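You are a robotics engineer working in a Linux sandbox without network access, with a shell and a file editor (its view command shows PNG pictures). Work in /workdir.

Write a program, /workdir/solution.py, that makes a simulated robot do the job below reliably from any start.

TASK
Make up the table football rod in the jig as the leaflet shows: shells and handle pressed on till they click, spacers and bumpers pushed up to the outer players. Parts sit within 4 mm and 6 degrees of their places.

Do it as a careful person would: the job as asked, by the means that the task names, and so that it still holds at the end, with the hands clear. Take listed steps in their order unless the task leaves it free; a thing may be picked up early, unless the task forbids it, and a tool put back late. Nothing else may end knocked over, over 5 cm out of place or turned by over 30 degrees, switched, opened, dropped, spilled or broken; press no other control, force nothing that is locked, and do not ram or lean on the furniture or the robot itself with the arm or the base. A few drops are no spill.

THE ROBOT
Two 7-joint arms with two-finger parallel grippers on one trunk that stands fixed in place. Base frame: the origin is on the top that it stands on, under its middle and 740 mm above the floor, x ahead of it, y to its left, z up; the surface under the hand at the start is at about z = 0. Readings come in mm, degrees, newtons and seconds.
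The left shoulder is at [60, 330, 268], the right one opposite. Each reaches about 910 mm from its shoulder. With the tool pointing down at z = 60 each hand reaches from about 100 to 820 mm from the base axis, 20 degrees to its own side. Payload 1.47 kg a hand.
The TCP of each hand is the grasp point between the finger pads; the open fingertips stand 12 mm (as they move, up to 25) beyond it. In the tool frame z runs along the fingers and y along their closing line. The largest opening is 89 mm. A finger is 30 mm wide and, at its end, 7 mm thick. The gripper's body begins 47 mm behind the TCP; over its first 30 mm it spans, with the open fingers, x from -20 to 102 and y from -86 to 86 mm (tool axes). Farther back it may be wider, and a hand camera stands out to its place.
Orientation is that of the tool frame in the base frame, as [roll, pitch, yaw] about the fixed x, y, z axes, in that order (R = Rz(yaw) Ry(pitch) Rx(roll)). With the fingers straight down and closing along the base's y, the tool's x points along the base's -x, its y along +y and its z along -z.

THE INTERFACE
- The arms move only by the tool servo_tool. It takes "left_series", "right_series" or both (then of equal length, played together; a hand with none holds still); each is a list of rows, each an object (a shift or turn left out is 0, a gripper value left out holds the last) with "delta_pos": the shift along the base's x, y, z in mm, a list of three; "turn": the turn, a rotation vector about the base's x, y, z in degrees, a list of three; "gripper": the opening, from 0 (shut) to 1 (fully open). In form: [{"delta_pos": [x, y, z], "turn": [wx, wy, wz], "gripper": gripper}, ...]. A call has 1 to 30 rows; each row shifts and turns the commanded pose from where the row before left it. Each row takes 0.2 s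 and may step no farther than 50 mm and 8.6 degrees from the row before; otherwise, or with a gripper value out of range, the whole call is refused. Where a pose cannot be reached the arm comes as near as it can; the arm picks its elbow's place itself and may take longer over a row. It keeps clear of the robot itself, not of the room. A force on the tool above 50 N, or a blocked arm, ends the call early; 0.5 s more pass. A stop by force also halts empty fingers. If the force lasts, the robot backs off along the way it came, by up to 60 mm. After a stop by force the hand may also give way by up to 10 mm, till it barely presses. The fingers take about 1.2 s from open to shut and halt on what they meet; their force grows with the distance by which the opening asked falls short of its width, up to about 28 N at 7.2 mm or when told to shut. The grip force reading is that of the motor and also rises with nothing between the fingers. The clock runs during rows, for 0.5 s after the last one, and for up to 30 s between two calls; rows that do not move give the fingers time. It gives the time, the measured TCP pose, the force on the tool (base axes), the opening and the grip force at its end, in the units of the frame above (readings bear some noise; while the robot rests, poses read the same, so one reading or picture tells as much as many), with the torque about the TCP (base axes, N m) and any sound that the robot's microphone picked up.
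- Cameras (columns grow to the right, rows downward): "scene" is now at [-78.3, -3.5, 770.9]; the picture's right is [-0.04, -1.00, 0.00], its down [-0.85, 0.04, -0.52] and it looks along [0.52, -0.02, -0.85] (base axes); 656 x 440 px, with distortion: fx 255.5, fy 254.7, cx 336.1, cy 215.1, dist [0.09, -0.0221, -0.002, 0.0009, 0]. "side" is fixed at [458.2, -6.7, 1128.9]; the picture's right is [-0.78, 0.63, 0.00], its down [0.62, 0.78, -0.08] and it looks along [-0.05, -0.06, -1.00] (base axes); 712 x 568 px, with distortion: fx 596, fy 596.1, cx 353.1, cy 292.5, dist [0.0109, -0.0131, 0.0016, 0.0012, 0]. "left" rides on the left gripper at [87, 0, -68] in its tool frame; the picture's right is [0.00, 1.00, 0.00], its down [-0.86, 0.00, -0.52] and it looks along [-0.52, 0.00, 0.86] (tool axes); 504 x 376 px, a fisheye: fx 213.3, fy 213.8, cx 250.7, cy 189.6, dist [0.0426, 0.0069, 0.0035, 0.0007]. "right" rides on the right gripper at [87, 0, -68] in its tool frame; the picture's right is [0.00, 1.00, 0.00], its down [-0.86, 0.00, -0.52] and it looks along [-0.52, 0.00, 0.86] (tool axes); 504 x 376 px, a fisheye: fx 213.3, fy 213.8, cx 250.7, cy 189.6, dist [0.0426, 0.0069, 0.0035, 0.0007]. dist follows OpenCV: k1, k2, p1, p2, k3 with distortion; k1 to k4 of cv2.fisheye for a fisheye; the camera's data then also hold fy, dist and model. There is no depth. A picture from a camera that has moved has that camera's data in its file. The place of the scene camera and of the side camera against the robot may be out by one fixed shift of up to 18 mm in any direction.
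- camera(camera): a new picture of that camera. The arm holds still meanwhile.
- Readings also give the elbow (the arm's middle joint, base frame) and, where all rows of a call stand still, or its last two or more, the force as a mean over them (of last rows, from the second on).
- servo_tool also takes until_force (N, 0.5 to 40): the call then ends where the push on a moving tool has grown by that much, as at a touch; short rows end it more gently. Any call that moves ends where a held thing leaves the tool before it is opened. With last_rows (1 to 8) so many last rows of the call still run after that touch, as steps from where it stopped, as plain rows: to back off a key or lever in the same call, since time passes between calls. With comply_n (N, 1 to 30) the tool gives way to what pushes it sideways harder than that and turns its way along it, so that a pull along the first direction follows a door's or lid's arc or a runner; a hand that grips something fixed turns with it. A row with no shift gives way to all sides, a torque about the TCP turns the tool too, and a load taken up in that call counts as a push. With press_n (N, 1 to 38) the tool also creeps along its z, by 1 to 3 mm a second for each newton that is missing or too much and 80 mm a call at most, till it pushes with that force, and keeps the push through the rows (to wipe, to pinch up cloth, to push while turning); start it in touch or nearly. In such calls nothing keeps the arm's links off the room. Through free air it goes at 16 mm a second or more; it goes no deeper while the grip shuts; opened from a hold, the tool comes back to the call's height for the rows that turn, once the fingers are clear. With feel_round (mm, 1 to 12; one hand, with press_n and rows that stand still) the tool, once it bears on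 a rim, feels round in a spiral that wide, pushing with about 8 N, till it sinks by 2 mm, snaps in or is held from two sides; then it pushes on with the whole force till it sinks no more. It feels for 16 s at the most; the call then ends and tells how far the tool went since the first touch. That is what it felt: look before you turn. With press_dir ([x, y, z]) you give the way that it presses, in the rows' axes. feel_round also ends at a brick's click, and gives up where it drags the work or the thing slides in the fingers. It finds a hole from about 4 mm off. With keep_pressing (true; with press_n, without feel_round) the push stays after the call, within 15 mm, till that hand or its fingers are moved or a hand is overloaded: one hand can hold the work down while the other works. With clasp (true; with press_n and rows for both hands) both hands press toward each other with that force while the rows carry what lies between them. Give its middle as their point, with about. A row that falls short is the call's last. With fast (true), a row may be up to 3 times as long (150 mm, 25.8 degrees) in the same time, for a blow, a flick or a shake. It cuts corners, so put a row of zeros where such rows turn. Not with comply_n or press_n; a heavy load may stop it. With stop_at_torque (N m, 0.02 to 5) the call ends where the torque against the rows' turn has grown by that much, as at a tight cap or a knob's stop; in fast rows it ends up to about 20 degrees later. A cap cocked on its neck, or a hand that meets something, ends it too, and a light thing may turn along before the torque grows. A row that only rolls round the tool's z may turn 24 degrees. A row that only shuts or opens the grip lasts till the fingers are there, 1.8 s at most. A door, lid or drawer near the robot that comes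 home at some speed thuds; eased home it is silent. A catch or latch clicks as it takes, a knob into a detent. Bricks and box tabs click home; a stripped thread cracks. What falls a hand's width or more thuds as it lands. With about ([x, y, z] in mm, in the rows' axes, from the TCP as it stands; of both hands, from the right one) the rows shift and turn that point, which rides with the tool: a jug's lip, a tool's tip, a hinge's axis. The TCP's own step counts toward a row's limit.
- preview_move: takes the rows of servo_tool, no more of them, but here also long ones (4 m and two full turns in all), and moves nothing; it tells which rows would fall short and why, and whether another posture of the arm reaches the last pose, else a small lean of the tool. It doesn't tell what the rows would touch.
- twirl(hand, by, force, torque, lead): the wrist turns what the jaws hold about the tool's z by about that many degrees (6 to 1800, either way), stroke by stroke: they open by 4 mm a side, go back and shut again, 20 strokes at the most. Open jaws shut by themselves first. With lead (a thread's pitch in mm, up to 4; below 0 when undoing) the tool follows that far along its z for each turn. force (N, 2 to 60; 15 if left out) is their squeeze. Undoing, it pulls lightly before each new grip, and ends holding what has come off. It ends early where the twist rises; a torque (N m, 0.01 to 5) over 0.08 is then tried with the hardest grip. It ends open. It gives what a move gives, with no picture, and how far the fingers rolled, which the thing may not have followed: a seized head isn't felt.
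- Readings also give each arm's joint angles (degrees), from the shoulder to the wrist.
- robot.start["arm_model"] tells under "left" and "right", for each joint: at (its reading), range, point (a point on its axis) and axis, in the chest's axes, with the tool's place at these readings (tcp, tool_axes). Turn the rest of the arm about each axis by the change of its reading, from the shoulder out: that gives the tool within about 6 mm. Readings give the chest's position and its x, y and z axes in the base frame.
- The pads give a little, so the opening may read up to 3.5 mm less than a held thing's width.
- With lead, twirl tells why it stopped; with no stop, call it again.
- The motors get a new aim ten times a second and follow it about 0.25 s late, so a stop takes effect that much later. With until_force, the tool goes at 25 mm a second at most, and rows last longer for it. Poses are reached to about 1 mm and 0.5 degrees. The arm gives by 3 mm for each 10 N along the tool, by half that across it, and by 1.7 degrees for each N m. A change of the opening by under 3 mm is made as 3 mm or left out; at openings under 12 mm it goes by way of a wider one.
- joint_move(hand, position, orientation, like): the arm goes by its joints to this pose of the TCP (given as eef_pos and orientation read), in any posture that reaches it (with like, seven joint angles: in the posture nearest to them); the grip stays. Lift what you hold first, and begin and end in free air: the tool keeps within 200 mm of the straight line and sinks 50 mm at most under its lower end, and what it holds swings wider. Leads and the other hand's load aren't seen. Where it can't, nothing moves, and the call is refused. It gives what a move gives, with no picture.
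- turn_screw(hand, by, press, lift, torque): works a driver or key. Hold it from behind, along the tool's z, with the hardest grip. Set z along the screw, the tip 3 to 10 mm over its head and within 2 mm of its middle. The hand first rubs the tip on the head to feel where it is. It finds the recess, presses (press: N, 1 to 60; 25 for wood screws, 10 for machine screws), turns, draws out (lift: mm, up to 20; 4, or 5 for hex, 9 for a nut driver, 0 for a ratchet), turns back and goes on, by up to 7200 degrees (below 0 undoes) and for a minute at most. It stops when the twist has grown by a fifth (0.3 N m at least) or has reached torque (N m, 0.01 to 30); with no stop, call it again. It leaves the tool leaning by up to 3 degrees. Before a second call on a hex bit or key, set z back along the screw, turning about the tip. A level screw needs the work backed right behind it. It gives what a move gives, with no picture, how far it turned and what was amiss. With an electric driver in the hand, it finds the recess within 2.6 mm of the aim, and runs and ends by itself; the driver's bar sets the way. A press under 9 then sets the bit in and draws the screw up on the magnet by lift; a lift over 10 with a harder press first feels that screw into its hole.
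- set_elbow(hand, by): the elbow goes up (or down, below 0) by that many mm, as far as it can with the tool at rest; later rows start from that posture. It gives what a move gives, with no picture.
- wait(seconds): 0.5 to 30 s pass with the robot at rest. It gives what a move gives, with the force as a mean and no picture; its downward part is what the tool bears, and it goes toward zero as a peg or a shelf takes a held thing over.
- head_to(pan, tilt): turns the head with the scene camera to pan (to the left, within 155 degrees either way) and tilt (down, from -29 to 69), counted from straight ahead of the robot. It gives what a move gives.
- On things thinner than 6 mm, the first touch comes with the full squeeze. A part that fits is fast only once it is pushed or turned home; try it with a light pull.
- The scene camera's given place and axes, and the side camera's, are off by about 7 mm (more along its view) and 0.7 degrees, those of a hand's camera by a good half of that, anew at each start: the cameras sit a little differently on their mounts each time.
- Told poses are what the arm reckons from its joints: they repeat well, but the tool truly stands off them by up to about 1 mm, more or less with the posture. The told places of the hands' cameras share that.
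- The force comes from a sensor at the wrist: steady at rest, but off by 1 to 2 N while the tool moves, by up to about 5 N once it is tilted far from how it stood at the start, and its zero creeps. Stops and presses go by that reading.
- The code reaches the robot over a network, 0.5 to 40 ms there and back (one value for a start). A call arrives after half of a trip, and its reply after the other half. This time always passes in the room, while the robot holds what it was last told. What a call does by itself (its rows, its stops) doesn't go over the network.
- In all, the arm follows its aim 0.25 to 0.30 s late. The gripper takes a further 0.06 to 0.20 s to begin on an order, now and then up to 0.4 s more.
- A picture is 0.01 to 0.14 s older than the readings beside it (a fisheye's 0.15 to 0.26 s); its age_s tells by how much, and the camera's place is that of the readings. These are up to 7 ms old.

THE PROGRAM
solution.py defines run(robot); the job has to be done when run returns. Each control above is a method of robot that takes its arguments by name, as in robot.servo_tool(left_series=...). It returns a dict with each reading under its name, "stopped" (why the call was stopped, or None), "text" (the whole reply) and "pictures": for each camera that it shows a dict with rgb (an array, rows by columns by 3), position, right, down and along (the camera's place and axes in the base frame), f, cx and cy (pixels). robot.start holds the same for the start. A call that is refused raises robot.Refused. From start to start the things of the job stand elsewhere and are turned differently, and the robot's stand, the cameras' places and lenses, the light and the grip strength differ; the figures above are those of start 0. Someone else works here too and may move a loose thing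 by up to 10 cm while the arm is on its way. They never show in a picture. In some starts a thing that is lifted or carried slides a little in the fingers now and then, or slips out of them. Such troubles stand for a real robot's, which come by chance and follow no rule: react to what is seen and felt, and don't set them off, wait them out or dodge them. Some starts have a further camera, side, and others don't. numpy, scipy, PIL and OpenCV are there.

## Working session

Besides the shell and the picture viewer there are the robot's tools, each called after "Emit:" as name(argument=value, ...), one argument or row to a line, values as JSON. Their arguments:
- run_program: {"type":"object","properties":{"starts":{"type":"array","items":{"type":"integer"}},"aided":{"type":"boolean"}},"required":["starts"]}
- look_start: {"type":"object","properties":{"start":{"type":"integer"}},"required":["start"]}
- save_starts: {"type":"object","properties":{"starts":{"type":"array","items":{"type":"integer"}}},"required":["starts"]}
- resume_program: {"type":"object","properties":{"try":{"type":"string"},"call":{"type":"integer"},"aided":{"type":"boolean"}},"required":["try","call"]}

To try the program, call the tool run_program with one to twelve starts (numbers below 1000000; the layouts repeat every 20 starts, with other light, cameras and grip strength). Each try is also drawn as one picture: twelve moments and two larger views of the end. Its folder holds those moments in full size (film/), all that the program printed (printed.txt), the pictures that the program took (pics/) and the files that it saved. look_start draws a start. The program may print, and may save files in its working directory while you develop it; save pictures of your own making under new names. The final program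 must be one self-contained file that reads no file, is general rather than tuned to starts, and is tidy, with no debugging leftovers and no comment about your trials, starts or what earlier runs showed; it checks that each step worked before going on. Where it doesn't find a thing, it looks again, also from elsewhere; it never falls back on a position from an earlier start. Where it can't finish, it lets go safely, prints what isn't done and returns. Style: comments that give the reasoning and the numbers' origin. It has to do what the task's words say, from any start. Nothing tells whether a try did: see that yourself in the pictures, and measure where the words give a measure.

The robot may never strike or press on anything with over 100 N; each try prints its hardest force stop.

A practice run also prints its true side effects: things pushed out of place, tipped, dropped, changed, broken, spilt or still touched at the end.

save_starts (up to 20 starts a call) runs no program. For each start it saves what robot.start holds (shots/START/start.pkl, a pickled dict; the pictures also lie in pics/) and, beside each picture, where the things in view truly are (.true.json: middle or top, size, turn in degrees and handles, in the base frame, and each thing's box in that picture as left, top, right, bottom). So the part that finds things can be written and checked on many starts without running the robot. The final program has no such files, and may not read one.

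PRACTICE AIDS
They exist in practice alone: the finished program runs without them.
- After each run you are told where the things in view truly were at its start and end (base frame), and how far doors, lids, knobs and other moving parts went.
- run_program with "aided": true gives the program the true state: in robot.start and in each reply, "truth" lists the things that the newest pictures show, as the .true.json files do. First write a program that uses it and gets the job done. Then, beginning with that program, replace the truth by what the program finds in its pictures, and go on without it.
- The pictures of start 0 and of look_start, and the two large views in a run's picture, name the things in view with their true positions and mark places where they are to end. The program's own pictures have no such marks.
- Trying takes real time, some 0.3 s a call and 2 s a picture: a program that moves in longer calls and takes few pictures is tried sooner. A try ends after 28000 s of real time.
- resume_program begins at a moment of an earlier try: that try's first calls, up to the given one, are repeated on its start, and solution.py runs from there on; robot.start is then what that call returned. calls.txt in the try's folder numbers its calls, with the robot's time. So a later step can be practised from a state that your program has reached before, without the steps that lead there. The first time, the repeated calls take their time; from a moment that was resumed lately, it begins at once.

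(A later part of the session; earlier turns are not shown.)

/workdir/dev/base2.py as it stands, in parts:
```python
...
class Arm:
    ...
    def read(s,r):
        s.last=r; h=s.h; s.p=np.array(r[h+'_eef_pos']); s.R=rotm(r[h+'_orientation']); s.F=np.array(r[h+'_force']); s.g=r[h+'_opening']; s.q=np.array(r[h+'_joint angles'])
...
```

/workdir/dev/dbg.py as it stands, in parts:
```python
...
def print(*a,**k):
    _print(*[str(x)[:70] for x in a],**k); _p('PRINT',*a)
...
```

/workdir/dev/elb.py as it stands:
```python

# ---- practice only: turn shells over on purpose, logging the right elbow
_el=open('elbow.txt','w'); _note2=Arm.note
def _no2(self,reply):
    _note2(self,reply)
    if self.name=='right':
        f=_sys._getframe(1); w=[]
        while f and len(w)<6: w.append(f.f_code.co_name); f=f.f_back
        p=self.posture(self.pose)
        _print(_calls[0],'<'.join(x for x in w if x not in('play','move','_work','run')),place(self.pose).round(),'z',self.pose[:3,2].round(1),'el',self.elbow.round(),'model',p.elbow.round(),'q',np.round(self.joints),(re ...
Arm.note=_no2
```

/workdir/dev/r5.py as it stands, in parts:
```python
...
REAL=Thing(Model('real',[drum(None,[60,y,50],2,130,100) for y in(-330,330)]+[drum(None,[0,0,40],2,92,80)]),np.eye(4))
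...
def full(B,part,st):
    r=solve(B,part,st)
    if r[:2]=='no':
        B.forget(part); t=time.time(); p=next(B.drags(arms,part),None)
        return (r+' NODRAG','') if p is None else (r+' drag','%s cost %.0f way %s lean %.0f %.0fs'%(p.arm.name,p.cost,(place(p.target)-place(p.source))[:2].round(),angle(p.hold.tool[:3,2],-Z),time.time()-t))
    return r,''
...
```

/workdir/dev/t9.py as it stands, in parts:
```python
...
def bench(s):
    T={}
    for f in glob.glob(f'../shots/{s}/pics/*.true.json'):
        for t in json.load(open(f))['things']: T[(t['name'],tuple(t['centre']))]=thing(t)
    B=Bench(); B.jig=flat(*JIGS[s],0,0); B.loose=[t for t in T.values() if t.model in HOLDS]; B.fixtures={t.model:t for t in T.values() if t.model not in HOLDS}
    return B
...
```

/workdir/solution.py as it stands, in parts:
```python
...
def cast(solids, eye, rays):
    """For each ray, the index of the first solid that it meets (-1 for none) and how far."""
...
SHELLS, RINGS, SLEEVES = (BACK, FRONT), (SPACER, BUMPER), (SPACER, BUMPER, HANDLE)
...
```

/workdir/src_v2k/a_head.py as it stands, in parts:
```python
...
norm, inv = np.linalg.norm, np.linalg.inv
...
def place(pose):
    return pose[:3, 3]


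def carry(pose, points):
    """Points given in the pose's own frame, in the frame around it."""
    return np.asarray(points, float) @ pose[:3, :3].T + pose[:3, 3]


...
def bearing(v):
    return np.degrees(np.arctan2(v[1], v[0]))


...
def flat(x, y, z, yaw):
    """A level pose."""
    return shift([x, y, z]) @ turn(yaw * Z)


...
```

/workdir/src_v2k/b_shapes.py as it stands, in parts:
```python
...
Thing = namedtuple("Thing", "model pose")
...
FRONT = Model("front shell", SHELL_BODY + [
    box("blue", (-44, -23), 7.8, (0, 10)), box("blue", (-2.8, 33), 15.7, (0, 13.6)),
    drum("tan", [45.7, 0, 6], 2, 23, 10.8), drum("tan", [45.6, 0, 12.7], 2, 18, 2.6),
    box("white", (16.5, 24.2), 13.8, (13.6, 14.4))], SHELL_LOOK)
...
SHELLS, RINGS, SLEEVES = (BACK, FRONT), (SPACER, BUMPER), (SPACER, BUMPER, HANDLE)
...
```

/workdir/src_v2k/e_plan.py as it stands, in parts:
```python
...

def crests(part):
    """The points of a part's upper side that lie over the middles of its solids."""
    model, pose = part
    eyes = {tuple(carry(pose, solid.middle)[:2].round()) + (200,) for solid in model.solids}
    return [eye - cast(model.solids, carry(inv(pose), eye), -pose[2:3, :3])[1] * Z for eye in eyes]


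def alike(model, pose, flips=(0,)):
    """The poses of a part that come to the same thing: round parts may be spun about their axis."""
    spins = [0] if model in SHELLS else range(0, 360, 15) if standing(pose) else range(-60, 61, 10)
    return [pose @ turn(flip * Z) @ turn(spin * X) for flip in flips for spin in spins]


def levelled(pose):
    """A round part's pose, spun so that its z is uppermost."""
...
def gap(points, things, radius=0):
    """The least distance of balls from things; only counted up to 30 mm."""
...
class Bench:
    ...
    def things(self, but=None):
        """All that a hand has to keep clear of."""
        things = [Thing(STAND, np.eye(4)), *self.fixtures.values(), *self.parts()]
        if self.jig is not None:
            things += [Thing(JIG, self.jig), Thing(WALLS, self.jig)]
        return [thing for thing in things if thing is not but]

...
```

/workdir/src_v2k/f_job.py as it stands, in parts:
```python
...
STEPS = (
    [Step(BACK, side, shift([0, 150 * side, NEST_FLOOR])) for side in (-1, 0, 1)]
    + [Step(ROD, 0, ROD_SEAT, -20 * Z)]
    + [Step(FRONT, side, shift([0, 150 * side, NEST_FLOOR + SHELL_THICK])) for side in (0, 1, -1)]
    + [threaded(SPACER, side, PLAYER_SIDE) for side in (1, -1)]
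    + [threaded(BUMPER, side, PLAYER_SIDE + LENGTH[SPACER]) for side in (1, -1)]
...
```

Emit:
run_program(
  starts=[338,339,340,342,343,345,355,356,357,361],
)

```text
start 338: the program ran to its end; ended at 922 s after 505 calls; force stops 0; side effects: none; picture: runs/048_start338/film.png
truly, at the start (base frame, mm): player back shell middle [530.0, 160.0, 10.0], turned -4.0 degrees; player back shell middle [336.0, 159.0, 10.0], turned 121.0 degrees; player back shell middle [346.0, 295.0, 10.0], turned -88.0 degrees; steel rod middle [361.0, -209.0, 30.0], turned 1.0 degrees; nylon spacer middle [422.0, -26.0, 22.0], turned 93.0 degrees; rubber bumper middle [426.0, -81.0, 25.0], turned 93.0 degrees; nylon spacer middle [439.0, -301.0, 22.0], turned 93.0 degrees; rubber bumper middle [442.0, -356.0, 25.0], turned 93.0 degrees; player front shell middle [336.0, -530.0, 7.0], turned -154.0 degrees; player front shell middle [464.0, -662.0, 7.0], turned -48.0 degrees; player front shell middle [474.0, -493.0, 7.0], turned 140.0 degrees; rod handle middle [433.0, -193.0, 27.0], turned -87.0 degrees; leaflet middle [614.0, -141.0, 133.0], turned -98.0 degrees; grooved batten middle [432.0, -191.0, 6.0], turned -87.0 degrees; rod rest middle [362.0, -207.0, 16.0], turned -89.0 degrees
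truly, at the end (base frame, mm): player back shell middle [241.0, -289.0, 34.0], turned -90.0 degrees; player back shell middle [240.0, -140.0, 34.0], turned -90.0 degrees; player back shell middle [240.0, 9.0, 34.0], turned -90.0 degrees; steel rod middle [255.0, -172.0, 38.0], turned 0.0 degrees; nylon spacer middle [254.0, 32.0, 37.0], turned 180.0 degrees; rubber bumper middle [254.0, 51.0, 37.0], turned -180.0 degrees; nylon spacer middle [256.0, -311.0, 37.0], turned 180.0 degrees; rubber bumper middle [256.0, -330.0, 37.0], turned 180.0 degrees; player front shell middle [241.0, -289.0, 45.0], turned -90.0 degrees; player front shell middle [240.0, -140.0, 45.0], turned -90.0 degrees; player front shell middle [239.0, 9.0, 45.0], turned -90.0 degrees; rod handle middle [256.0, -443.0, 38.0], turned 0.0 degrees
The rod is made up.

start 339: the program ran to its end; ended at 944 s after 517 calls; force stops 0; side effects: none; picture: runs/048_start339/film.png
truly, at the start (base frame, mm): player back shell middle [459.0, 440.0, 10.0], turned -72.0 degrees; player back shell middle [501.0, 304.0, 10.0], turned 5.0 degrees; player back shell middle [396.0, 316.0, 10.0], turned 126.0 degrees; steel rod middle [374.0, -43.0, 30.0], turned -2.0 degrees; nylon spacer middle [490.0, 149.0, 22.0], turned 82.0 degrees; rubber bumper middle [482.0, 95.0, 25.0], turned 82.0 degrees; nylon spacer middle [451.0, -123.0, 22.0], turned 82.0 degrees; rubber bumper middle [443.0, -177.0, 25.0], turned 82.0 degrees; player front shell middle [343.0, -255.0, 7.0], turned -43.0 degrees; player front shell middle [541.0, -320.0, 7.0], turned 175.0 degrees; player front shell middle [396.0, -404.0, 7.0], turned -38.0 degrees; rod handle middle [466.0, -16.0, 27.0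], turned -98.0 degrees; rod rest middle [375.0, -40.0, 16.0], turned -92.0 degrees; leaflet middle [635.0, -21.0, 133.0], turned -92.0 degrees; grooved batten middle [467.0, -14.0, 6.0], turned -98.0 degrees
truly, at the end (base frame, mm): player back shell middle [241.0, 159.0, 34.0], turned -90.0 degrees; player back shell middle [241.0, -139.0, 34.0], turned -90.0 degrees; player back shell middle [241.0, 10.0, 34.0], turned -90.0 degrees; steel rod middle [256.0, -23.0, 38.0], turned 0.0 degrees; nylon spacer middle [256.0, 182.0, 37.0], turned -180.0 degrees; rubber bumper middle [256.0, 201.0, 37.0], turned -180.0 degrees; nylon spacer middle [256.0, -161.0, 37.0], turned 180.0 degrees; rubber bumper middle [256.0, -180.0, 37.0], turned 180.0 degrees; player front shell middle [241.0, 10.0, 45.0], turned -90.0 degrees; player front shell middle [241.0, 159.0, 45.0], turned -90.0 degrees; player front shell middle [241.0, -139.0, 45.0], turned -90.0 degrees; rod handle middle [256.0, -293.0, 38.0], turned 180.0 degrees
Setback: a back shell does not lie where it did.
The rod is made up.

start 340: the program ran to its end; ended at 952 s after 529 calls; force stops 0; side effects: none; picture: runs/048_start340/film.png
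truly, at the start (base frame, mm): player back shell middle [306.0, 343.0, 10.0], turned -144.0 degrees; player back shell middle [551.0, 305.0, 10.0], turned 172.0 degrees; player back shell middle [246.0, 196.0, 10.0], turned 16.0 degrees; steel rod middle [366.0, -87.0, 30.0], turned -3.0 degrees; nylon spacer middle [438.0, 7.0, 22.0], turned 90.0 degrees; rubber bumper middle [438.0, -48.0, 25.0], turned 90.0 degrees; nylon spacer middle [436.0, -268.0, 22.0], turned 90.0 degrees; rubber bumper middle [435.0, -323.0, 25.0], turned 90.0 degrees; player front shell middle [251.0, -425.0, 7.0], turned 17.0 degrees; player front shell middle [560.0, -392.0, 7.0], turned -102.0 degrees; player front shell middle [392.0, -526.0, 7.0], turned -180.0 degrees; rod handle middle [437.0, -160.0, 27.0], turned -90.0 degrees; leaflet middle [588.0, -62.0, 133.0], turned -87.0 degrees; grooved batten middle [437.0, -158.0, 6.0], turned -90.0 degrees; rod rest middle [367.0, -85.0, 16.0], turned -93.0 degrees
truly, at the end (base frame, mm): player back shell middle [240.0, 59.0, 34.0], turned -90.0 degrees; player back shell middle [240.0, -239.0, 34.0], turned -90.0 degrees; player back shell middle [240.0, -89.0, 34.0], turned -90.0 degrees; steel rod middle [254.0, -122.0, 38.0], turned 0.0 degrees; nylon spacer middle [254.0, 82.0, 37.0], turned 180.0 degrees; rubber bumper middle [254.0, 101.0, 37.0], turned 0.0 degrees; nylon spacer middle [254.0, -261.0, 37.0], turned 0.0 degrees; rubber bumper middle [254.0, -280.0, 37.0], turned 180.0 degrees; player front shell middle [240.0, -89.0, 45.0], turned -90.0 degrees; player front shell middle [239.0, 59.0, 45.0], turned -90.0 degrees; player front shell middle [240.0, -239.0, 45.0], turned -90.0 degrees; rod handle middle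 [254.0, -392.0, 38.0], turned 180.0 degrees
Setback: a back shell does not lie where it did.
The rod is made up.

start 342: the program ran to its end; ended at 987 s after 514 calls; force stops 0; side effects: none; picture: runs/048_start342/film.png
truly, at the start (base frame, mm): player back shell middle [287.0, 316.0, 10.0], turned -79.0 degrees; player back shell middle [452.0, 284.0, 10.0], turned 36.0 degrees; player back shell middle [160.0, 237.0, 10.0], turned -100.0 degrees; steel rod middle [331.0, -19.0, 30.0], turned 1.0 degrees; nylon spacer middle [428.0, 123.0, 22.0], turned 90.0 degrees; rubber bumper middle [427.0, 68.0, 25.0], turned 90.0 degrees; nylon spacer middle [427.0, -152.0, 22.0], turned 90.0 degrees; rubber bumper middle [427.0, -207.0, 25.0], turned 90.0 degrees; player front shell middle [419.0, -409.0, 7.0], turned -38.0 degrees; player front shell middle [225.0, -324.0, 7.0], turned 157.0 degrees; player front shell middle [249.0, -593.0, 7.0], turned 84.0 degrees; rod handle middle [427.0, -44.0, 27.0], turned -90.0 degrees; leaflet middle [577.0, -30.0, 133.0], turned -94.0 degrees; rod rest middle [331.0, -17.0, 16.0], turned -89.0 degrees; grooved batten middle [427.0, -42.0, 6.0], turned -90.0 degrees
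truly, at the end (base frame, mm): player back shell middle [191.0, 110.0, 34.0], turned -90.0 degrees; player back shell middle [190.0, -190.0, 34.0], turned -90.0 degrees; player back shell middle [191.0, -39.0, 34.0], turned -90.0 degrees; steel rod middle [205.0, -72.0, 38.0], turned 0.0 degrees; nylon spacer middle [428.0, 123.0, 22.0], turned 90.0 degrees; rubber bumper middle [427.0, 68.0, 25.0], turned 90.0 degrees; nylon spacer middle [427.0, -152.0, 22.0], turned 90.0 degrees; rubber bumper middle [427.0, -207.0, 25.0], turned 90.0 degrees; player front shell middle [191.0, 109.0, 45.0], turned -90.0 degrees; player front shell middle [190.0, -300.0, 7.0], turned -179.0 degrees; player front shell middle [190.0, -39.0, 45.0], turned -90.0 degrees; rod handle middle [427.0, -44.0, 27.0], turned -90.0 degrees
Setback: the jaws shut to 0.0 mm, not on the front shell.
Setback: no hand could fetch a front shell from where it lay.
Setback: no hand could fetch a front shell from where it lay.
Setback: no hand could fetch a front shell from where it lay.
Setback: no hand could fetch a front shell from where it lay.
Setback: no hand could fetch a front shell from where it lay.
Setback: no hand could fetch a front shell from where it lay.
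Setback: no hand could fetch a front shell from where it lay.
Setback: no hand could fetch a front shell from where it lay.
Setback: no hand could fetch a front shell from where it lay.
Setback: no hand could fetch a front shell from where it lay.
Setback: no hand could fetch a front shell from where it lay.
Setback: no hand could fetch a front shell from where it lay.
Setback: no hand could fetch a front shell from where it lay.
Setback: no hand could fetch a front shell from where it lay.
Setback: no hand could fetch a front shell from where it lay.
Setback: no hand could fetch a front shell from where it lay.
Setback: no hand could fetch a front shell from where it lay.
Setback: no hand could fetch a front shell from where it lay.
Setback: no hand could fetch a front shell from where it lay.
Not done, or not made sure of: the right front shell, the left spacer, the right spacer, the left bumper, the right bumper, the handle.

start 343: the program ran to its end; ended at 1115 s after 611 calls; force stops 0; side effects: none; picture: runs/048_start343/film.png
truly, at the start (base frame, mm): player back shell middle [495.0, 298.0, 10.0], turned -178.0 degrees; player back shell middle [346.0, 311.0, 10.0], turned 141.0 degrees; player back shell middle [219.0, 237.0, 10.0], turned 119.0 degrees; steel rod middle [385.0, -33.0, 30.0], turned -1.0 degrees; nylon spacer middle [507.0, 163.0, 22.0], turned 80.0 degrees; rubber bumper middle [498.0, 109.0, 25.0], turned 80.0 degrees; nylon spacer middle [461.0, -108.0, 22.0], turned 80.0 degrees; rubber bumper middle [452.0, -162.0, 25.0], turned 80.0 degrees; player front shell middle [337.0, -269.0, 7.0], turned 14.0 degrees; player front shell middle [221.0, -355.0, 7.0], turned 61.0 degrees; player front shell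 middle [528.0, -372.0, 7.0], turned -171.0 degrees; rod handle middle [479.0, -2.0, 27.0], turned -100.0 degrees; leaflet middle [650.0, -1.0, 133.0], turned -89.0 degrees; grooved batten middle [480.0, 0.0, 6.0], turned -100.0 degrees; rod rest middle [385.0, -31.0, 16.0], turned -91.0 degrees
truly, at the end (base frame, mm): player back shell middle [240.0, -139.0, 34.0], turned -90.0 degrees; player back shell middle [240.0, 159.0, 34.0], turned -90.0 degrees; player back shell middle [240.0, 11.0, 34.0], turned -90.0 degrees; steel rod middle [255.0, -22.0, 38.0], turned 0.0 degrees; nylon spacer middle [254.0, 182.0, 37.0], turned -180.0 degrees; rubber bumper middle [254.0, 201.0, 37.0], turned -180.0 degrees; nylon spacer middle [255.0, -161.0, 37.0], turned -180.0 degrees; rubber bumper middle [255.0, -180.0, 37.0], turned 0.0 degrees; player front shell middle [240.0, -139.0, 45.0], turned -90.0 degrees; player front shell middle [240.0, 11.0, 45.0], turned -90.0 degrees; player front shell middle [240.0, 159.0, 45.0], turned -90.0 degrees; rod handle middle [255.0, -292.0, 38.0], turned 180.0 degrees
Setback: the right bumper does not go over the rod's end.
The rod is made up.

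start 345: the program ran to its end; ended at 1029 s after 565 calls; force stops 0; side effects: none; picture: runs/048_start345/film.png
truly, at the start (base frame, mm): player back shell middle [161.0, 148.0, 10.0], turned -96.0 degrees; player back shell middle [251.0, 360.0, 10.0], turned 51.0 degrees; player back shell middle [290.0, 237.0, 10.0], turned -59.0 degrees; steel rod middle [327.0, -111.0, 30.0], turned 1.0 degrees; nylon spacer middle [391.0, 102.0, 22.0], turned 95.0 degrees; rubber bumper middle [396.0, 47.0, 25.0], turned 95.0 degrees; nylon spacer middle [415.0, -172.0, 22.0], turned 95.0 degrees; rubber bumper middle [420.0, -227.0, 25.0], turned 95.0 degrees; player front shell middle [310.0, -362.0, 7.0], turned -144.0 degrees; player front shell middle [446.0, -503.0, 7.0], turned 146.0 degrees; player front shell middle [223.0, -525.0, 7.0], turned 61.0 degrees; rod handle middle [406.0, -64.0, 27.0], turned -85.0 degrees; leaflet middle [558.0, -157.0, 133.0], turned -89.0 degrees; grooved batten middle [405.0, -62.0, 6.0], turned -85.0 degrees; rod rest middle [328.0, -109.0, 16.0], turned -89.0 degrees
truly, at the end (base frame, mm): player back shell middle [190.0, -89.0, 34.0], turned -90.0 degrees; player back shell middle [191.0, -239.0, 34.0], turned -90.0 degrees; player back shell middle [190.0, 59.0, 34.0], turned -90.0 degrees; steel rod middle [205.0, -123.0, 38.0], turned 0.0 degrees; nylon spacer middle [205.0, 82.0, 37.0], turned -180.0 degrees; rubber bumper middle [205.0, 101.0, 37.0], turned -180.0 degrees; nylon spacer middle [205.0, -261.0, 37.0], turned 180.0 degrees; rubber bumper middle [205.0, -280.0, 37.0], turned 180.0 degrees; player front shell middle [190.0, -239.0, 45.0], turned -90.0 degrees; player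 front shell middle [190.0, -89.0, 45.0], turned -90.0 degrees; player front shell middle [190.0, 59.0, 45.0], turned -90.0 degrees; rod handle middle [205.0, -393.0, 38.0], turned -180.0 degrees
The rod is made up.

start 355: the program ran to its end; ended at 1143 s after 628 calls; force stops 0; side effects: none; picture: runs/048_start355/film.png
truly, at the start (base frame, mm): player back shell middle [361.0, 347.0, 10.0], turned 42.0 degrees; player back shell middle [351.0, 143.0, 10.0], turned 55.0 degrees; player back shell middle [259.0, 414.0, 10.0], turned 15.0 degrees; steel rod middle [245.0, -68.0, 30.0], turned 0.0 degrees; nylon spacer middle [324.0, -9.0, 22.0], turned 90.0 degrees; rubber bumper middle [323.0, -64.0, 25.0], turned 90.0 degrees; nylon spacer middle [321.0, -284.0, 22.0], turned 90.0 degrees; rubber bumper middle [321.0, -339.0, 25.0], turned 90.0 degrees; player front shell middle [196.0, -340.0, 7.0], turned -31.0 degrees; player front shell middle [476.0, -490.0, 7.0], turned 28.0 degrees; player front shell middle [152.0, -479.0, 7.0], turned 35.0 degrees; rod handle middle [322.0, -176.0, 27.0], turned -90.0 degrees; leaflet middle [535.0, -97.0, 133.0], turned -88.0 degrees; rod rest middle [246.0, -65.0, 16.0], turned -90.0 degrees; grooved batten middle [322.0, -174.0, 6.0], turned -90.0 degrees
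truly, at the end (base frame, mm): player back shell middle [140.0, 109.0, 34.0], turned -90.0 degrees; player back shell middle [140.0, -39.0, 34.0], turned -90.0 degrees; player back shell middle [141.0, -189.0, 34.0], turned -90.0 degrees; steel rod middle [155.0, -72.0, 38.0], turned 0.0 degrees; nylon spacer middle [154.0, 132.0, 37.0], turned -180.0 degrees; rubber bumper middle [154.0, 151.0, 37.0], turned -180.0 degrees; nylon spacer middle [156.0, -211.0, 37.0], turned 180.0 degrees; rubber bumper middle [156.0, -230.0, 37.0], turned 180.0 degrees; player front shell middle [141.0, -189.0, 45.0], turned -90.0 degrees; player front shell middle [140.0, -39.0, 45.0], turned -90.0 degrees; player front shell middle [139.0, 109.0, 45.0], turned -90.0 degrees; rod handle middle [156.0, -342.0, 38.0], turned -180.0 degrees
Setback: a bumper does not lie where it did.
The rod is made up.

start 356: the program ran to its end; ended at 1068 s after 577 calls; force stops 0; side effects: none; picture: runs/048_start356/film.png
truly, at the start (base frame, mm): player back shell middle [394.0, 198.0, 10.0], turned 26.0 degrees; player back shell middle [208.0, 387.0, 10.0], turned 157.0 degrees; player back shell middle [235.0, 242.0, 10.0], turned -96.0 degrees; steel rod middle [273.0, -109.0, 30.0], turned 3.0 degrees; nylon spacer middle [342.0, 42.0, 22.0], turned 94.0 degrees; rubber bumper middle [346.0, -13.0, 25.0], turned 94.0 degrees; nylon spacer middle [361.0, -233.0, 22.0], turned 94.0 degrees; rubber bumper middle [365.0, -288.0, 25.0], turned 94.0 degrees; player front shell middle [274.0, -396.0, 7.0], turned 55.0 degrees; player front shell middle [435.0, -424.0, 7.0], turned 55.0 degrees; player front shell middle [390.0, -592.0, 7.0], turned -151.0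 degrees; rod handle middle [353.0, -125.0, 27.0], turned -86.0 degrees; leaflet middle [529.0, -124.0, 133.0], turned -92.0 degrees; grooved batten middle [353.0, -123.0, 6.0], turned -86.0 degrees; rod rest middle [273.0, -106.0, 16.0], turned -87.0 degrees
truly, at the end (base frame, mm): player back shell middle [140.0, -39.0, 34.0], turned -90.0 degrees; player back shell middle [141.0, -189.0, 34.0], turned -90.0 degrees; player back shell middle [140.0, 109.0, 34.0], turned -90.0 degrees; steel rod middle [155.0, -71.0, 38.0], turned 0.0 degrees; nylon spacer middle [154.0, 132.0, 37.0], turned -180.0 degrees; rubber bumper middle [154.0, 151.0, 37.0], turned -180.0 degrees; nylon spacer middle [156.0, -211.0, 37.0], turned -180.0 degrees; rubber bumper middle [156.0, -230.0, 37.0], turned -180.0 degrees; player front shell middle [140.0, 109.0, 45.0], turned -90.0 degrees; player front shell middle [140.0, -39.0, 45.0], turned -90.0 degrees; player front shell middle [141.0, -189.0, 45.0], turned -90.0 degrees; rod handle middle [156.0, -342.0, 38.0], turned -180.0 degrees
The rod is made up.

start 357: the program ran to its end; ended at 1078 s after 692 calls; force stops 0; side effects: none; picture: runs/048_start357/film.png
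truly, at the start (base frame, mm): player back shell middle [152.0, 583.0, 10.0], turned 112.0 degrees; player back shell middle [263.0, 477.0, 10.0], turned -164.0 degrees; player back shell middle [407.0, 533.0, 10.0], turned 84.0 degrees; steel rod middle [374.0, 133.0, 30.0], turned -2.0 degrees; nylon spacer middle [457.0, 349.0, 22.0], turned 90.0 degrees; rubber bumper middle [457.0, 294.0, 25.0], turned 90.0 degrees; nylon spacer middle [458.0, 74.0, 22.0], turned 90.0 degrees; rubber bumper middle [458.0, 19.0, 25.0], turned 90.0 degrees; player front shell middle [344.0, -393.0, 7.0], turned 65.0 degrees; player front shell middle [397.0, -185.0, 7.0], turned 12.0 degrees; player front shell middle [224.0, -236.0, 7.0], turned -140.0 degrees; rod handle middle [457.0, 182.0, 27.0], turned -90.0 degrees; leaflet middle [630.0, 161.0, 133.0], turned -84.0 degrees; rod rest middle [374.0, 135.0, 16.0], turned -92.0 degrees; grooved batten middle [457.0, 184.0, 6.0], turned -90.0 degrees
truly, at the end (base frame, mm): player back shell middle [240.0, 210.0, 34.0], turned -90.0 degrees; player back shell middle [240.0, 359.0, 34.0], turned -90.0 degrees; player back shell middle [240.0, 61.0, 34.0], turned -90.0 degrees; steel rod middle [254.0, 178.0, 38.0], turned 0.0 degrees; rubber bumper middle [255.0, 401.0, 37.0], turned 0.0 degrees; nylon spacer middle [254.0, 39.0, 37.0], turned 0.0 degrees; rubber bumper middle [254.0, 20.0, 37.0], turned -180.0 degrees; player front shell middle [239.0, 61.0, 45.0], turned -90.0 degrees; player front shell middle [240.0, 210.0, 45.0], turned -90.0 degrees; player front shell middle [240.0, 359.0, 45.0], turned -90.0 degrees; rod handle middle [254.0, -92.0, 38.0], turned 0.0 degrees
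The rod is made up.

start 361: the program ran to its end; ended at 992 s after 531 calls; force stops 0; side effects: none; picture: runs/048_start361/film.png
truly, at the start (base frame, mm): player back shell middle [492.0, 222.0, 10.0], turned -104.0 degrees; player back shell middle [415.0, 314.0, 10.0], turned 52.0 degrees; player back shell middle [132.0, 165.0, 10.0], turned -58.0 degrees; steel rod middle [319.0, -124.0, 30.0], turned -2.0 degrees; nylon spacer middle [422.0, 81.0, 22.0], turned 86.0 degrees; rubber bumper middle [418.0, 26.0, 25.0], turned 86.0 degrees; nylon spacer middle [401.0, -194.0, 22.0], turned 86.0 degrees; rubber bumper middle [397.0, -248.0, 25.0], turned 86.0 degrees; player front shell middle [292.0, -335.0, 7.0], turned 97.0 degrees; player front shell middle [479.0, -464.0, 7.0], turned 106.0 degrees; player front shell middle [237.0, -629.0, 7.0], turned 4.0 degrees; rod handle middle [409.0, -86.0, 27.0], turned -94.0 degrees; leaflet middle [587.0, -130.0, 133.0], turned -88.0 degrees; grooved batten middle [409.0, -84.0, 6.0], turned -94.0 degrees; rod rest middle [320.0, -122.0, 16.0], turned -92.0 degrees
truly, at the end (base frame, mm): player back shell middle [190.0, -239.0, 34.0], turned -90.0 degrees; player back shell middle [190.0, 59.0, 34.0], turned -90.0 degrees; player back shell middle [190.0, -89.0, 34.0], turned -90.0 degrees; steel rod middle [205.0, -122.0, 38.0], turned 0.0 degrees; nylon spacer middle [205.0, 82.0, 37.0], turned 180.0 degrees; rubber bumper middle [205.0, 101.0, 37.0], turned 180.0 degrees; nylon spacer middle [205.0, -261.0, 37.0], turned 180.0 degrees; rubber bumper middle [205.0, -280.0, 37.0], turned 180.0 degrees; player front shell middle [190.0, 59.0, 45.0], turned -90.0 degrees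; player front shell middle [190.0, -239.0, 45.0], turned -90.0 degrees; player front shell middle [190.0, -89.0, 45.0], turned -90.0 degrees; rod handle middle [205.0, -392.0, 38.0], turned 180.0 degrees
The rod is made up.
```

```bash
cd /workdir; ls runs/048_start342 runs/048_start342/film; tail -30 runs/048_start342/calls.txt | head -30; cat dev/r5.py
```

```text
runs/048_start342:
calls.txt
film
film.png
pics
printed.txt
solution.py

runs/048_start342/film:
00_0s.png
01_42s.png
02_70s.png
03_114s.png
04_174s.png
05_249s.png
06_309s.png
07_433s.png
08_597s.png
09_780s.png
10_878s.png
11_987s.png
485 921.1 s set_elbow
486 921.1 s camera
487 928.7 s servo_tool
488 932.9 s servo_tool
489 934.0 s set_elbow
490 935.4 s servo_tool
491 938.8 s servo_tool
492 939.7 s set_elbow
493 939.7 s camera
494 942.0 s servo_tool
495 942.0 s camera
496 945.6 s servo_tool
497 946.6 s set_elbow
498 946.6 s camera
499 954.3 s servo_tool
500 958.5 s servo_tool
501 959.8 s set_elbow
502 961.1 s servo_tool
503 964.6 s servo_tool
504 964.6 s camera
505 966.8 s servo_tool
506 967.9 s set_elbow
507 967.9 s camera
508 971.3 s servo_tool
509 972.4 s set_elbow
510 972.4 s camera
511 980.0 s servo_tool
512 984.1 s servo_tool
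513 986.0 s set_elbow
514 987.3 s servo_tool
# planner on shells moved by the "someone"
from r4 import *
REAL=Thing(Model('real',[drum(None,[60,y,50],2,130,100) for y in(-330,330)]+[drum(None,[0,0,40],2,92,80)]),np.eye(4))
def moved(k):
    rng=np.random.default_rng(k); s=int(rng.integers(20)); B=bench(s); i=[0,0,1,2,4,5,6][k%7]; st=STEPS[i]; m=st.model
    for x in STEPS[:i]:
        B.placed[x]=Thing(x.model,B.jig@x.seat); c=[t for t in B.loose if t.model is x.model]; B.forget(c[rng.integers(len(c))])
    c=[t for t in B.loose if t.model is m]; old=c[rng.integers(len(c))]; B.forget(old)
    while 1:
        p=shift(carry(turn(rng.uniform(0,360)*Z),rng.uniform(50,100)*X))@old.pose; body=carry(p,m.skin)
        if gap(body,[REAL]+B.things()[1:])>3 and distance(TOP,carry(inv(B.jig),body)).max()<0: break
    part=Thing(m,p); B.loose.append(part); return s,B,part,st
def full(B,part,st):
    r=solve(B,part,st)
    if r[:2]=='no':
        B.forget(part); t=time.time(); p=next(B.drags(arms,part),None)
        return (r+' NODRAG','') if p is None else (r+' drag','%s cost %.0f way %s lean %.0f %.0fs'%(p.arm.name,p.cost,(place(p.target)-place(p.source))[:2].round(),angle(p.hold.tool[:3,2],-Z),time.time()-t))
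    return r,''
def one5(k):
    s,B,part,st=(scene if FALL else moved)(k); m,p=part; body=carry(p,m.skin)
    nearby=[t.model.name for t in B.things(part) if gap(body,[t])<25]
    if not nearby and p[0,3]>180: return 'open',''
    r,x=full(B,part,st)
    return r,'L%d %s %s/%.0f up %s %s %s'%(s,m.name[:2],place(p)[:2].round(),bearing(p[:3,0]),p[2,:3].round(1),nearby,x)
if __name__=='__main__':
    FALL=sys.argv[1]=='f'; A=sys.argv[2:]
    K=range(int(A[0])) if len(A)==1 else list(map(int,A))
    with Pool(2) as P: O=P.map(one5,K,1)
    import collections; print(collections.Counter(o[0] for o in O).most_common())
    for k,o in zip(K,O):
        if o[0][:2]=='no': print(k,*o)
```

View /workdir/runs/048_start342/film.png

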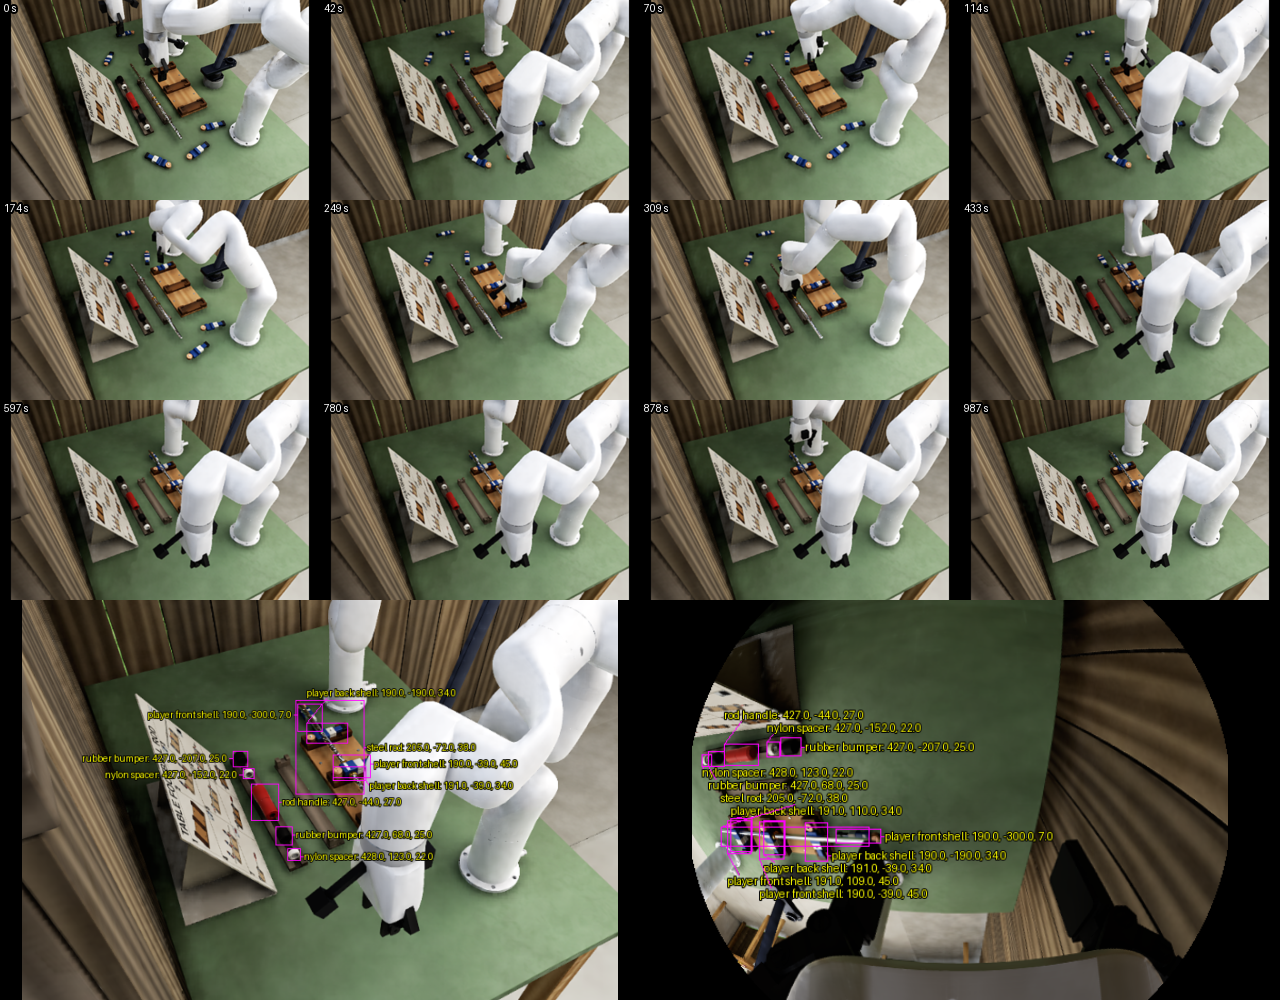

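View /workdir/runs/048_start357/film.png

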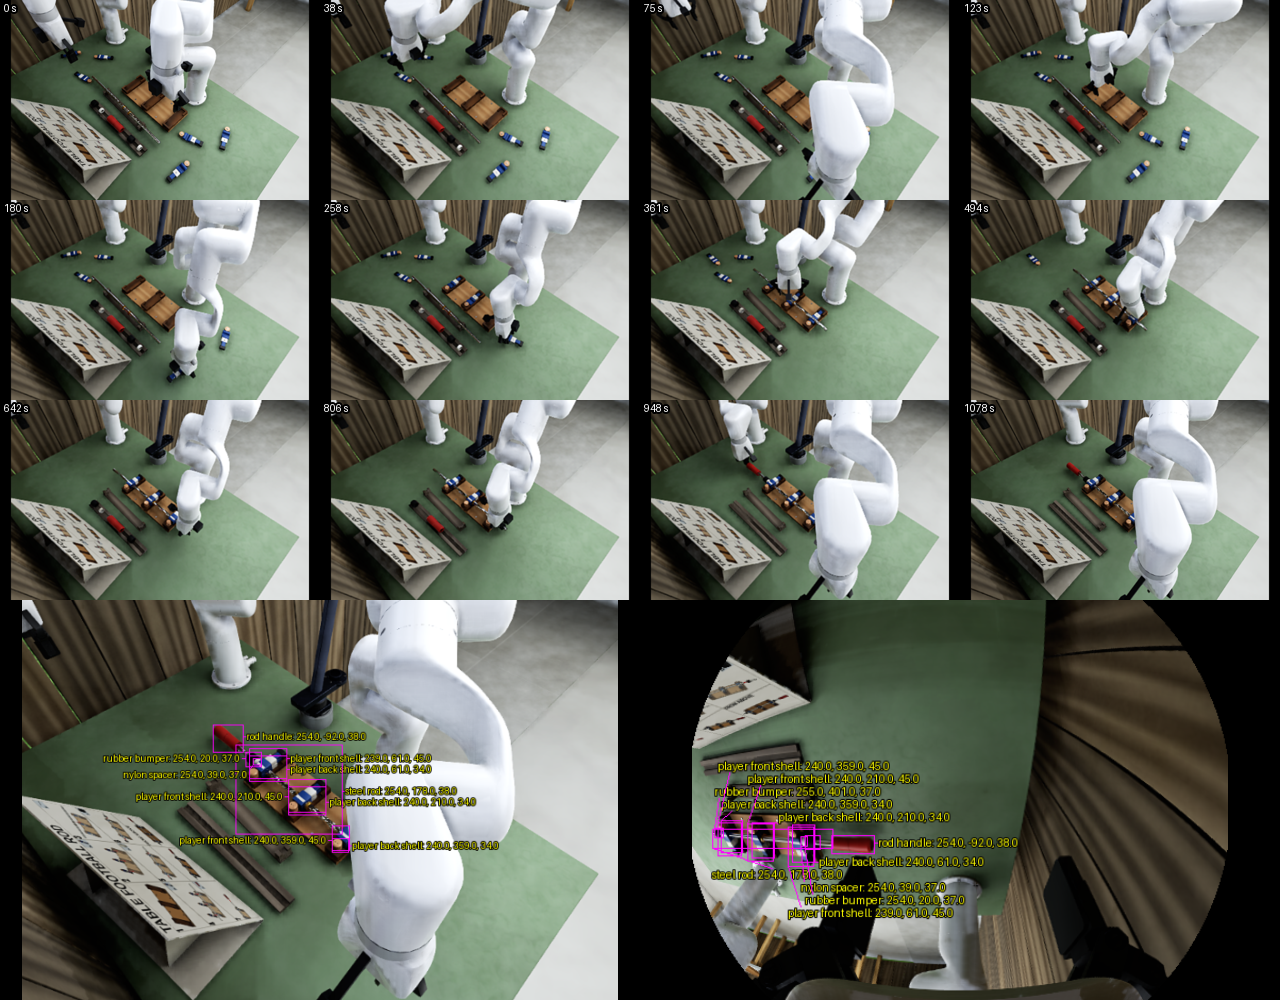

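```bash
cd /workdir/dev && cat r4.py; sed -n 1,40p r1.py
```

```text
# planner on fallen shells
from t9 import *
from multiprocessing import Pool
def settle(m,x,y,yaw,roll,things,rng):
    pts=skin(m.solids,5)-[5,0,7]; th=[t for t in things if t.model not in (STAND,WALLS) and distance(t.model.solids,carry(inv(t.pose),[[x,y,15]]))[0]<90]
    def height(a):
        R=flat(x,y,0,yaw)@turn(a[1]*Y)@turn((roll+a[0])*X); P=carry(R,pts); z=-P[:,2].min()
        while th and gap(P+z*Z,th)<-0.3 and z<80: z+=1
        return z,shift(z*Z)@R@shift([-5,0,-7])
    a=np.zeros(2); z,p=height(a)
    for i in range(50 if z>17 or (z>12.5 and roll%180==0) else 0):
        b=a+rng.normal(size=2)*[6,5]; zz,pp=height(b)
        if zz<z: a,z,p=b,zz,pp
    return p
def scene(k):
    rng=np.random.default_rng(k); s=int(rng.integers(20)); B=bench(s); i=[0,1,2,3,4,5,6][k%7]; m=BACK if i<3 else FRONT; st=STEPS[max(i,4) if i>2 else i]
    for x in STEPS[:i]:
        B.placed[x]=Thing(x.model,B.jig@x.seat); c=[t for t in B.loose if t.model is x.model]; B.forget(c[rng.integers(len(c))])
    c=[t for t in B.loose if t.model is m]; old=c[rng.integers(len(c))]; B.forget(old)
    roll=rng.choice([0,0,180,180,90,-90])
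    while 1:
        x,y=place(old.pose)[:2]+unit((place(B.jig)-place(old.pose))[:2])*rng.uniform(0,60)+rng.normal(size=2)*35
        if norm([x-60,abs(y)-330])>120: break
    part=Thing(m,settle(m,x,y,rng.uniform(0,360),roll,B.things(),rng)); B.loose.append(part)
    return s,B,part,st
def one(k):
    s,B,part,st=scene(k); m,p=part
    return solve(B,part,st),'L%d %s %s up %s %s'%(s,m.name[:2],place(p).round(),p[2,:3].round(1),[t.model.name for t in B.things(part) if gap(carry(p,m.skin),[t])<15])
def solve(B,part,st):
    seat=B.jig@st.seat
    if part.pose[2,2]<.7:
        P=sorted(B.pickups(arms,part,OVERTURNED),key=lambda p:p.cost)
        if not P: return 'no over'
        return 'over' if any(B.meeting(p,arms[p.arm.side>0]) for p in P) else 'no meet'
    if B.plans(arms,part,[seat],st.run_in,True): return 'direct'
    if not next(B.pickups(arms,part,HOLDS[part.model]),None): return 'no pick'
    return 'aside' if B.plans(arms,part,list(islice(B.spots(arms,part,seat),32)),-20*Z,False) else 'no place'
if __name__=='__main__':
    K=range(int(sys.argv[1])) if len(sys.argv)==2 else list(map(int,sys.argv[1:]))
    with Pool(2) as P: O=P.map(one,K)
    import collections; print(collections.Counter(o[0] for o in O).most_common())
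    for k,o in zip(K,O):
        if o[0][:2]=='no': print(k,*o)
# planner on fallen sleeves
from t9 import *
from multiprocessing import Pool
def one(k):
    rng=np.random.default_rng(k); s=int(rng.integers(20)); B=bench(s); i=7+k%5; st=STEPS[i]; m=st.model
    B.loose=[t for t in B.loose if t.model in SLEEVES]
    for x in STEPS[:i]:
        B.placed[x]=Thing(x.model,B.jig@x.seat)
        if x.model in SLEEVES: B.forget(max((t for t in B.loose if t.model is x.model),key=lambda t:t.pose[1,3]))
    old=max((t for t in B.loose if t.model is m),key=lambda t:t.pose[1,3]); B.forget(old)
    stand=m in RINGS and rng.random()<.5
    while 1:
        x,y=place(old.pose)[:2]+rng.normal(size=2)*[40,50]
        p=flat(x,y,LENGTH[m]/2,0)@turn(90*Y) if stand else flat(x,y,HOLDS[m][0].width/2,90+rng.normal()*(20 if m is HANDLE else 45))
        if 0<gap(carry(p,m.skin),B.things())<(6 if rng.random()<.7 else 99): break
    part=Thing(m,p); B.loose.append(part)
    how=solve(B,part,st)
    g=lambda f:round(gap(carry(p,m.skin),[B.fixtures[f]]))
    return how,'L%d %s%s leaf %d batten %d rest %d'%(s,m.name[:2],' stand' if stand else ' yaw%d'%bearing(p[:3,0]),-carry(inv(B.fixtures[LEAFLET].pose),place(p))[0],g(BATTEN),g(REST))
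def solve(B,part,st):
    if B.plans(arms,part,[B.jig@st.seat],st.run_in,True): return 'direct'
    if B.plans(arms,part,list(islice(B.berths(part,B.jig@st.seat),24)),-20*Z,False): return 'berth'
    return 'nopick' if not next(B.pickups(arms,part,HOLDS[part.model]),None) else 'noplace'
if __name__=='__main__':
    with Pool(2) as P: O=P.map(one,range(int(sys.argv[1])))
    import collections; print(collections.Counter((o[1].split()[1]+('S' if 'stand' in o[1] else ''),o[0]) for o in O).most_common())
    for k,o in enumerate(O):
        if o[0][:2]=='no': print(k,*o)
```

```bash
cd /workdir/dev && cat > r6.py <<'PY'
# planner on front shells under the seated rod's long end
from r5 import *
def under(k):
    rng=np.random.default_rng(k); s=2 if k==0 else int(rng.integers(20)); B=bench(s); st=STEPS[6]
    B.loose=[t for t in B.loose if t.model in SLEEVES]
    for x in STEPS[:6]: B.placed[x]=Thing(x.model,B.jig@x.seat)
    while 1:
        p=flat(190,-300,0,-89) if k==0 else B.jig@flat(rng.uniform(-45,75),rng.uniform(-340,-190),0,rng.choice([rng.uniform(0,360),rng.choice([90,-90])+rng.normal()*12]))
        body=carry(p,FRONT.skin)
        if gap(body,[REAL]+B.things()[1:])>2 and gap(body*[1,1,0]+38*Z,[B.placed[STEPS[3]]])<10: break
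    part=Thing(FRONT,p); B.loose.append(part); return s,B,part,st
def one6(k):
    s,B,part,st=under(k); p=part.pose; r,x=full(B,part,st)
    return r,'L%d jigx %.0f rel %s/%.0f abs %s %s'%(s,B.jig[0,3],carry(inv(B.jig),place(p))[:2].round(),bearing(p[:3,0]),place(p)[:2].round(),x)
if __name__=='__main__':
    A=sys.argv[1:]; K=range(int(A[0])) if len(A)==1 else list(map(int,A))
    with Pool(2) as P: O=P.map(one6,K,1)
    import collections; print(collections.Counter(o[0] for o in O).most_common())
    for k,o in zip(K,O):
        if 'NODRAG' in o[0] or len(A)>1: print(k,*o)
PY
time OMP_NUM_THREADS=1 timeout 560 python3 r6.py 120
```

```text
[('aside', 62), ('direct', 28), ('no pick drag', 27), ('no pick NODRAG', 3)]
0 no pick NODRAG L2 jigx 190 rel [   0. -260.]/-89 abs [ 190. -300.] 
24 no pick NODRAG L7 jigx 240 rel [   4. -254.]/86 abs [ 244. -344.] 
97 no pick NODRAG L2 jigx 190 rel [   7. -262.]/-105 abs [ 197. -302.] 
real	5m7.465s
user	9m59.694s
sys	0m0.124s
```

```bash
cd /workdir && python3 - <<'PY'
p='src/e_plan.py'; s=open(p).read()
old=s[s.index('def crests(part):'):s.index('def alike(')]
new='''def crests(part):
    """The points of a part's upper side that lie over the middles of its solids.

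    A shell's broad sections also count 4 mm from their sides, as the rod may cover the middle.
    """
    model, pose = part
    spots = [solid.middle for solid in model.solids] + [
        solid.middle + side * (solid.half[1] - 4) * Y for solid in model.solids for side in (-1, 1)
        if model in SHELLS and solid.half[1] > 12]
    eyes = {tuple(carry(pose, spot)[:2].round()) + (200,) for spot in spots}
    return [eye - cast(model.solids, carry(inv(pose), eye), -pose[2:3, :3])[1] * Z for eye in eyes]


'''
open(p,'w').write(s.replace(old,new))
PY
./mk.sh dev/elb.py; head -12 dev/t9.py; cd dev; time OMP_NUM_THREADS=1 timeout 560 python3 r6.py 0 24 97
```

```text
# offline planner test on the true layouts
from lib import *
JIGS={0:(240,-90),1:(190,-90),2:(190,-40),3:(240,10),4:(240,-90),5:(190,-90),6:(240,10),7:(240,-90),8:(190,-90),9:(240,-140),10:(190,-90),11:(240,-90),12:(240,10),13:(240,10),14:(240,10),15:(140,-40),16:(140,-40),17:(240,210),18:(240,-140),19:(240,10)}
def thing(t):
    n=t['name']; x,y,z=t['centre']; a=t['yaw']
    if 'back' in n: return Thing(BACK,flat(x,y,0,a+90))
    if 'front' in n: return Thing(FRONT,flat(x,y,0,a+90))
    if 'steel' in n: return Thing(ROD,flat(x,y,30,a+90)@shift(32.5*X))
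    if 'spacer' in n: return Thing(SPACER,flat(x,y,22.5,a))
    if 'bumper' in n: return Thing(BUMPER,flat(x,y,25,a))
    if 'handle' in n: return Thing(HANDLE,flat(x,y,27,a+180))
    if 'batten' in n: return Thing(BATTEN,flat(x,y,0,a+90))
[('no pick NODRAG', 2), ('no pick drag', 1)]
0 no pick NODRAG L2 jigx 190 rel [   0. -260.]/-89 abs [ 190. -300.] 
24 no pick drag L7 jigx 240 rel [   4. -254.]/86 abs [ 244. -344.] left cost 139 way [-17. -25.] lean 5 20s
97 no pick NODRAG L2 jigx 190 rel [   7. -262.]/-105 abs [ 197. -302.] 
real	0m20.665s
user	0m25.028s
sys	0m0.044s
```

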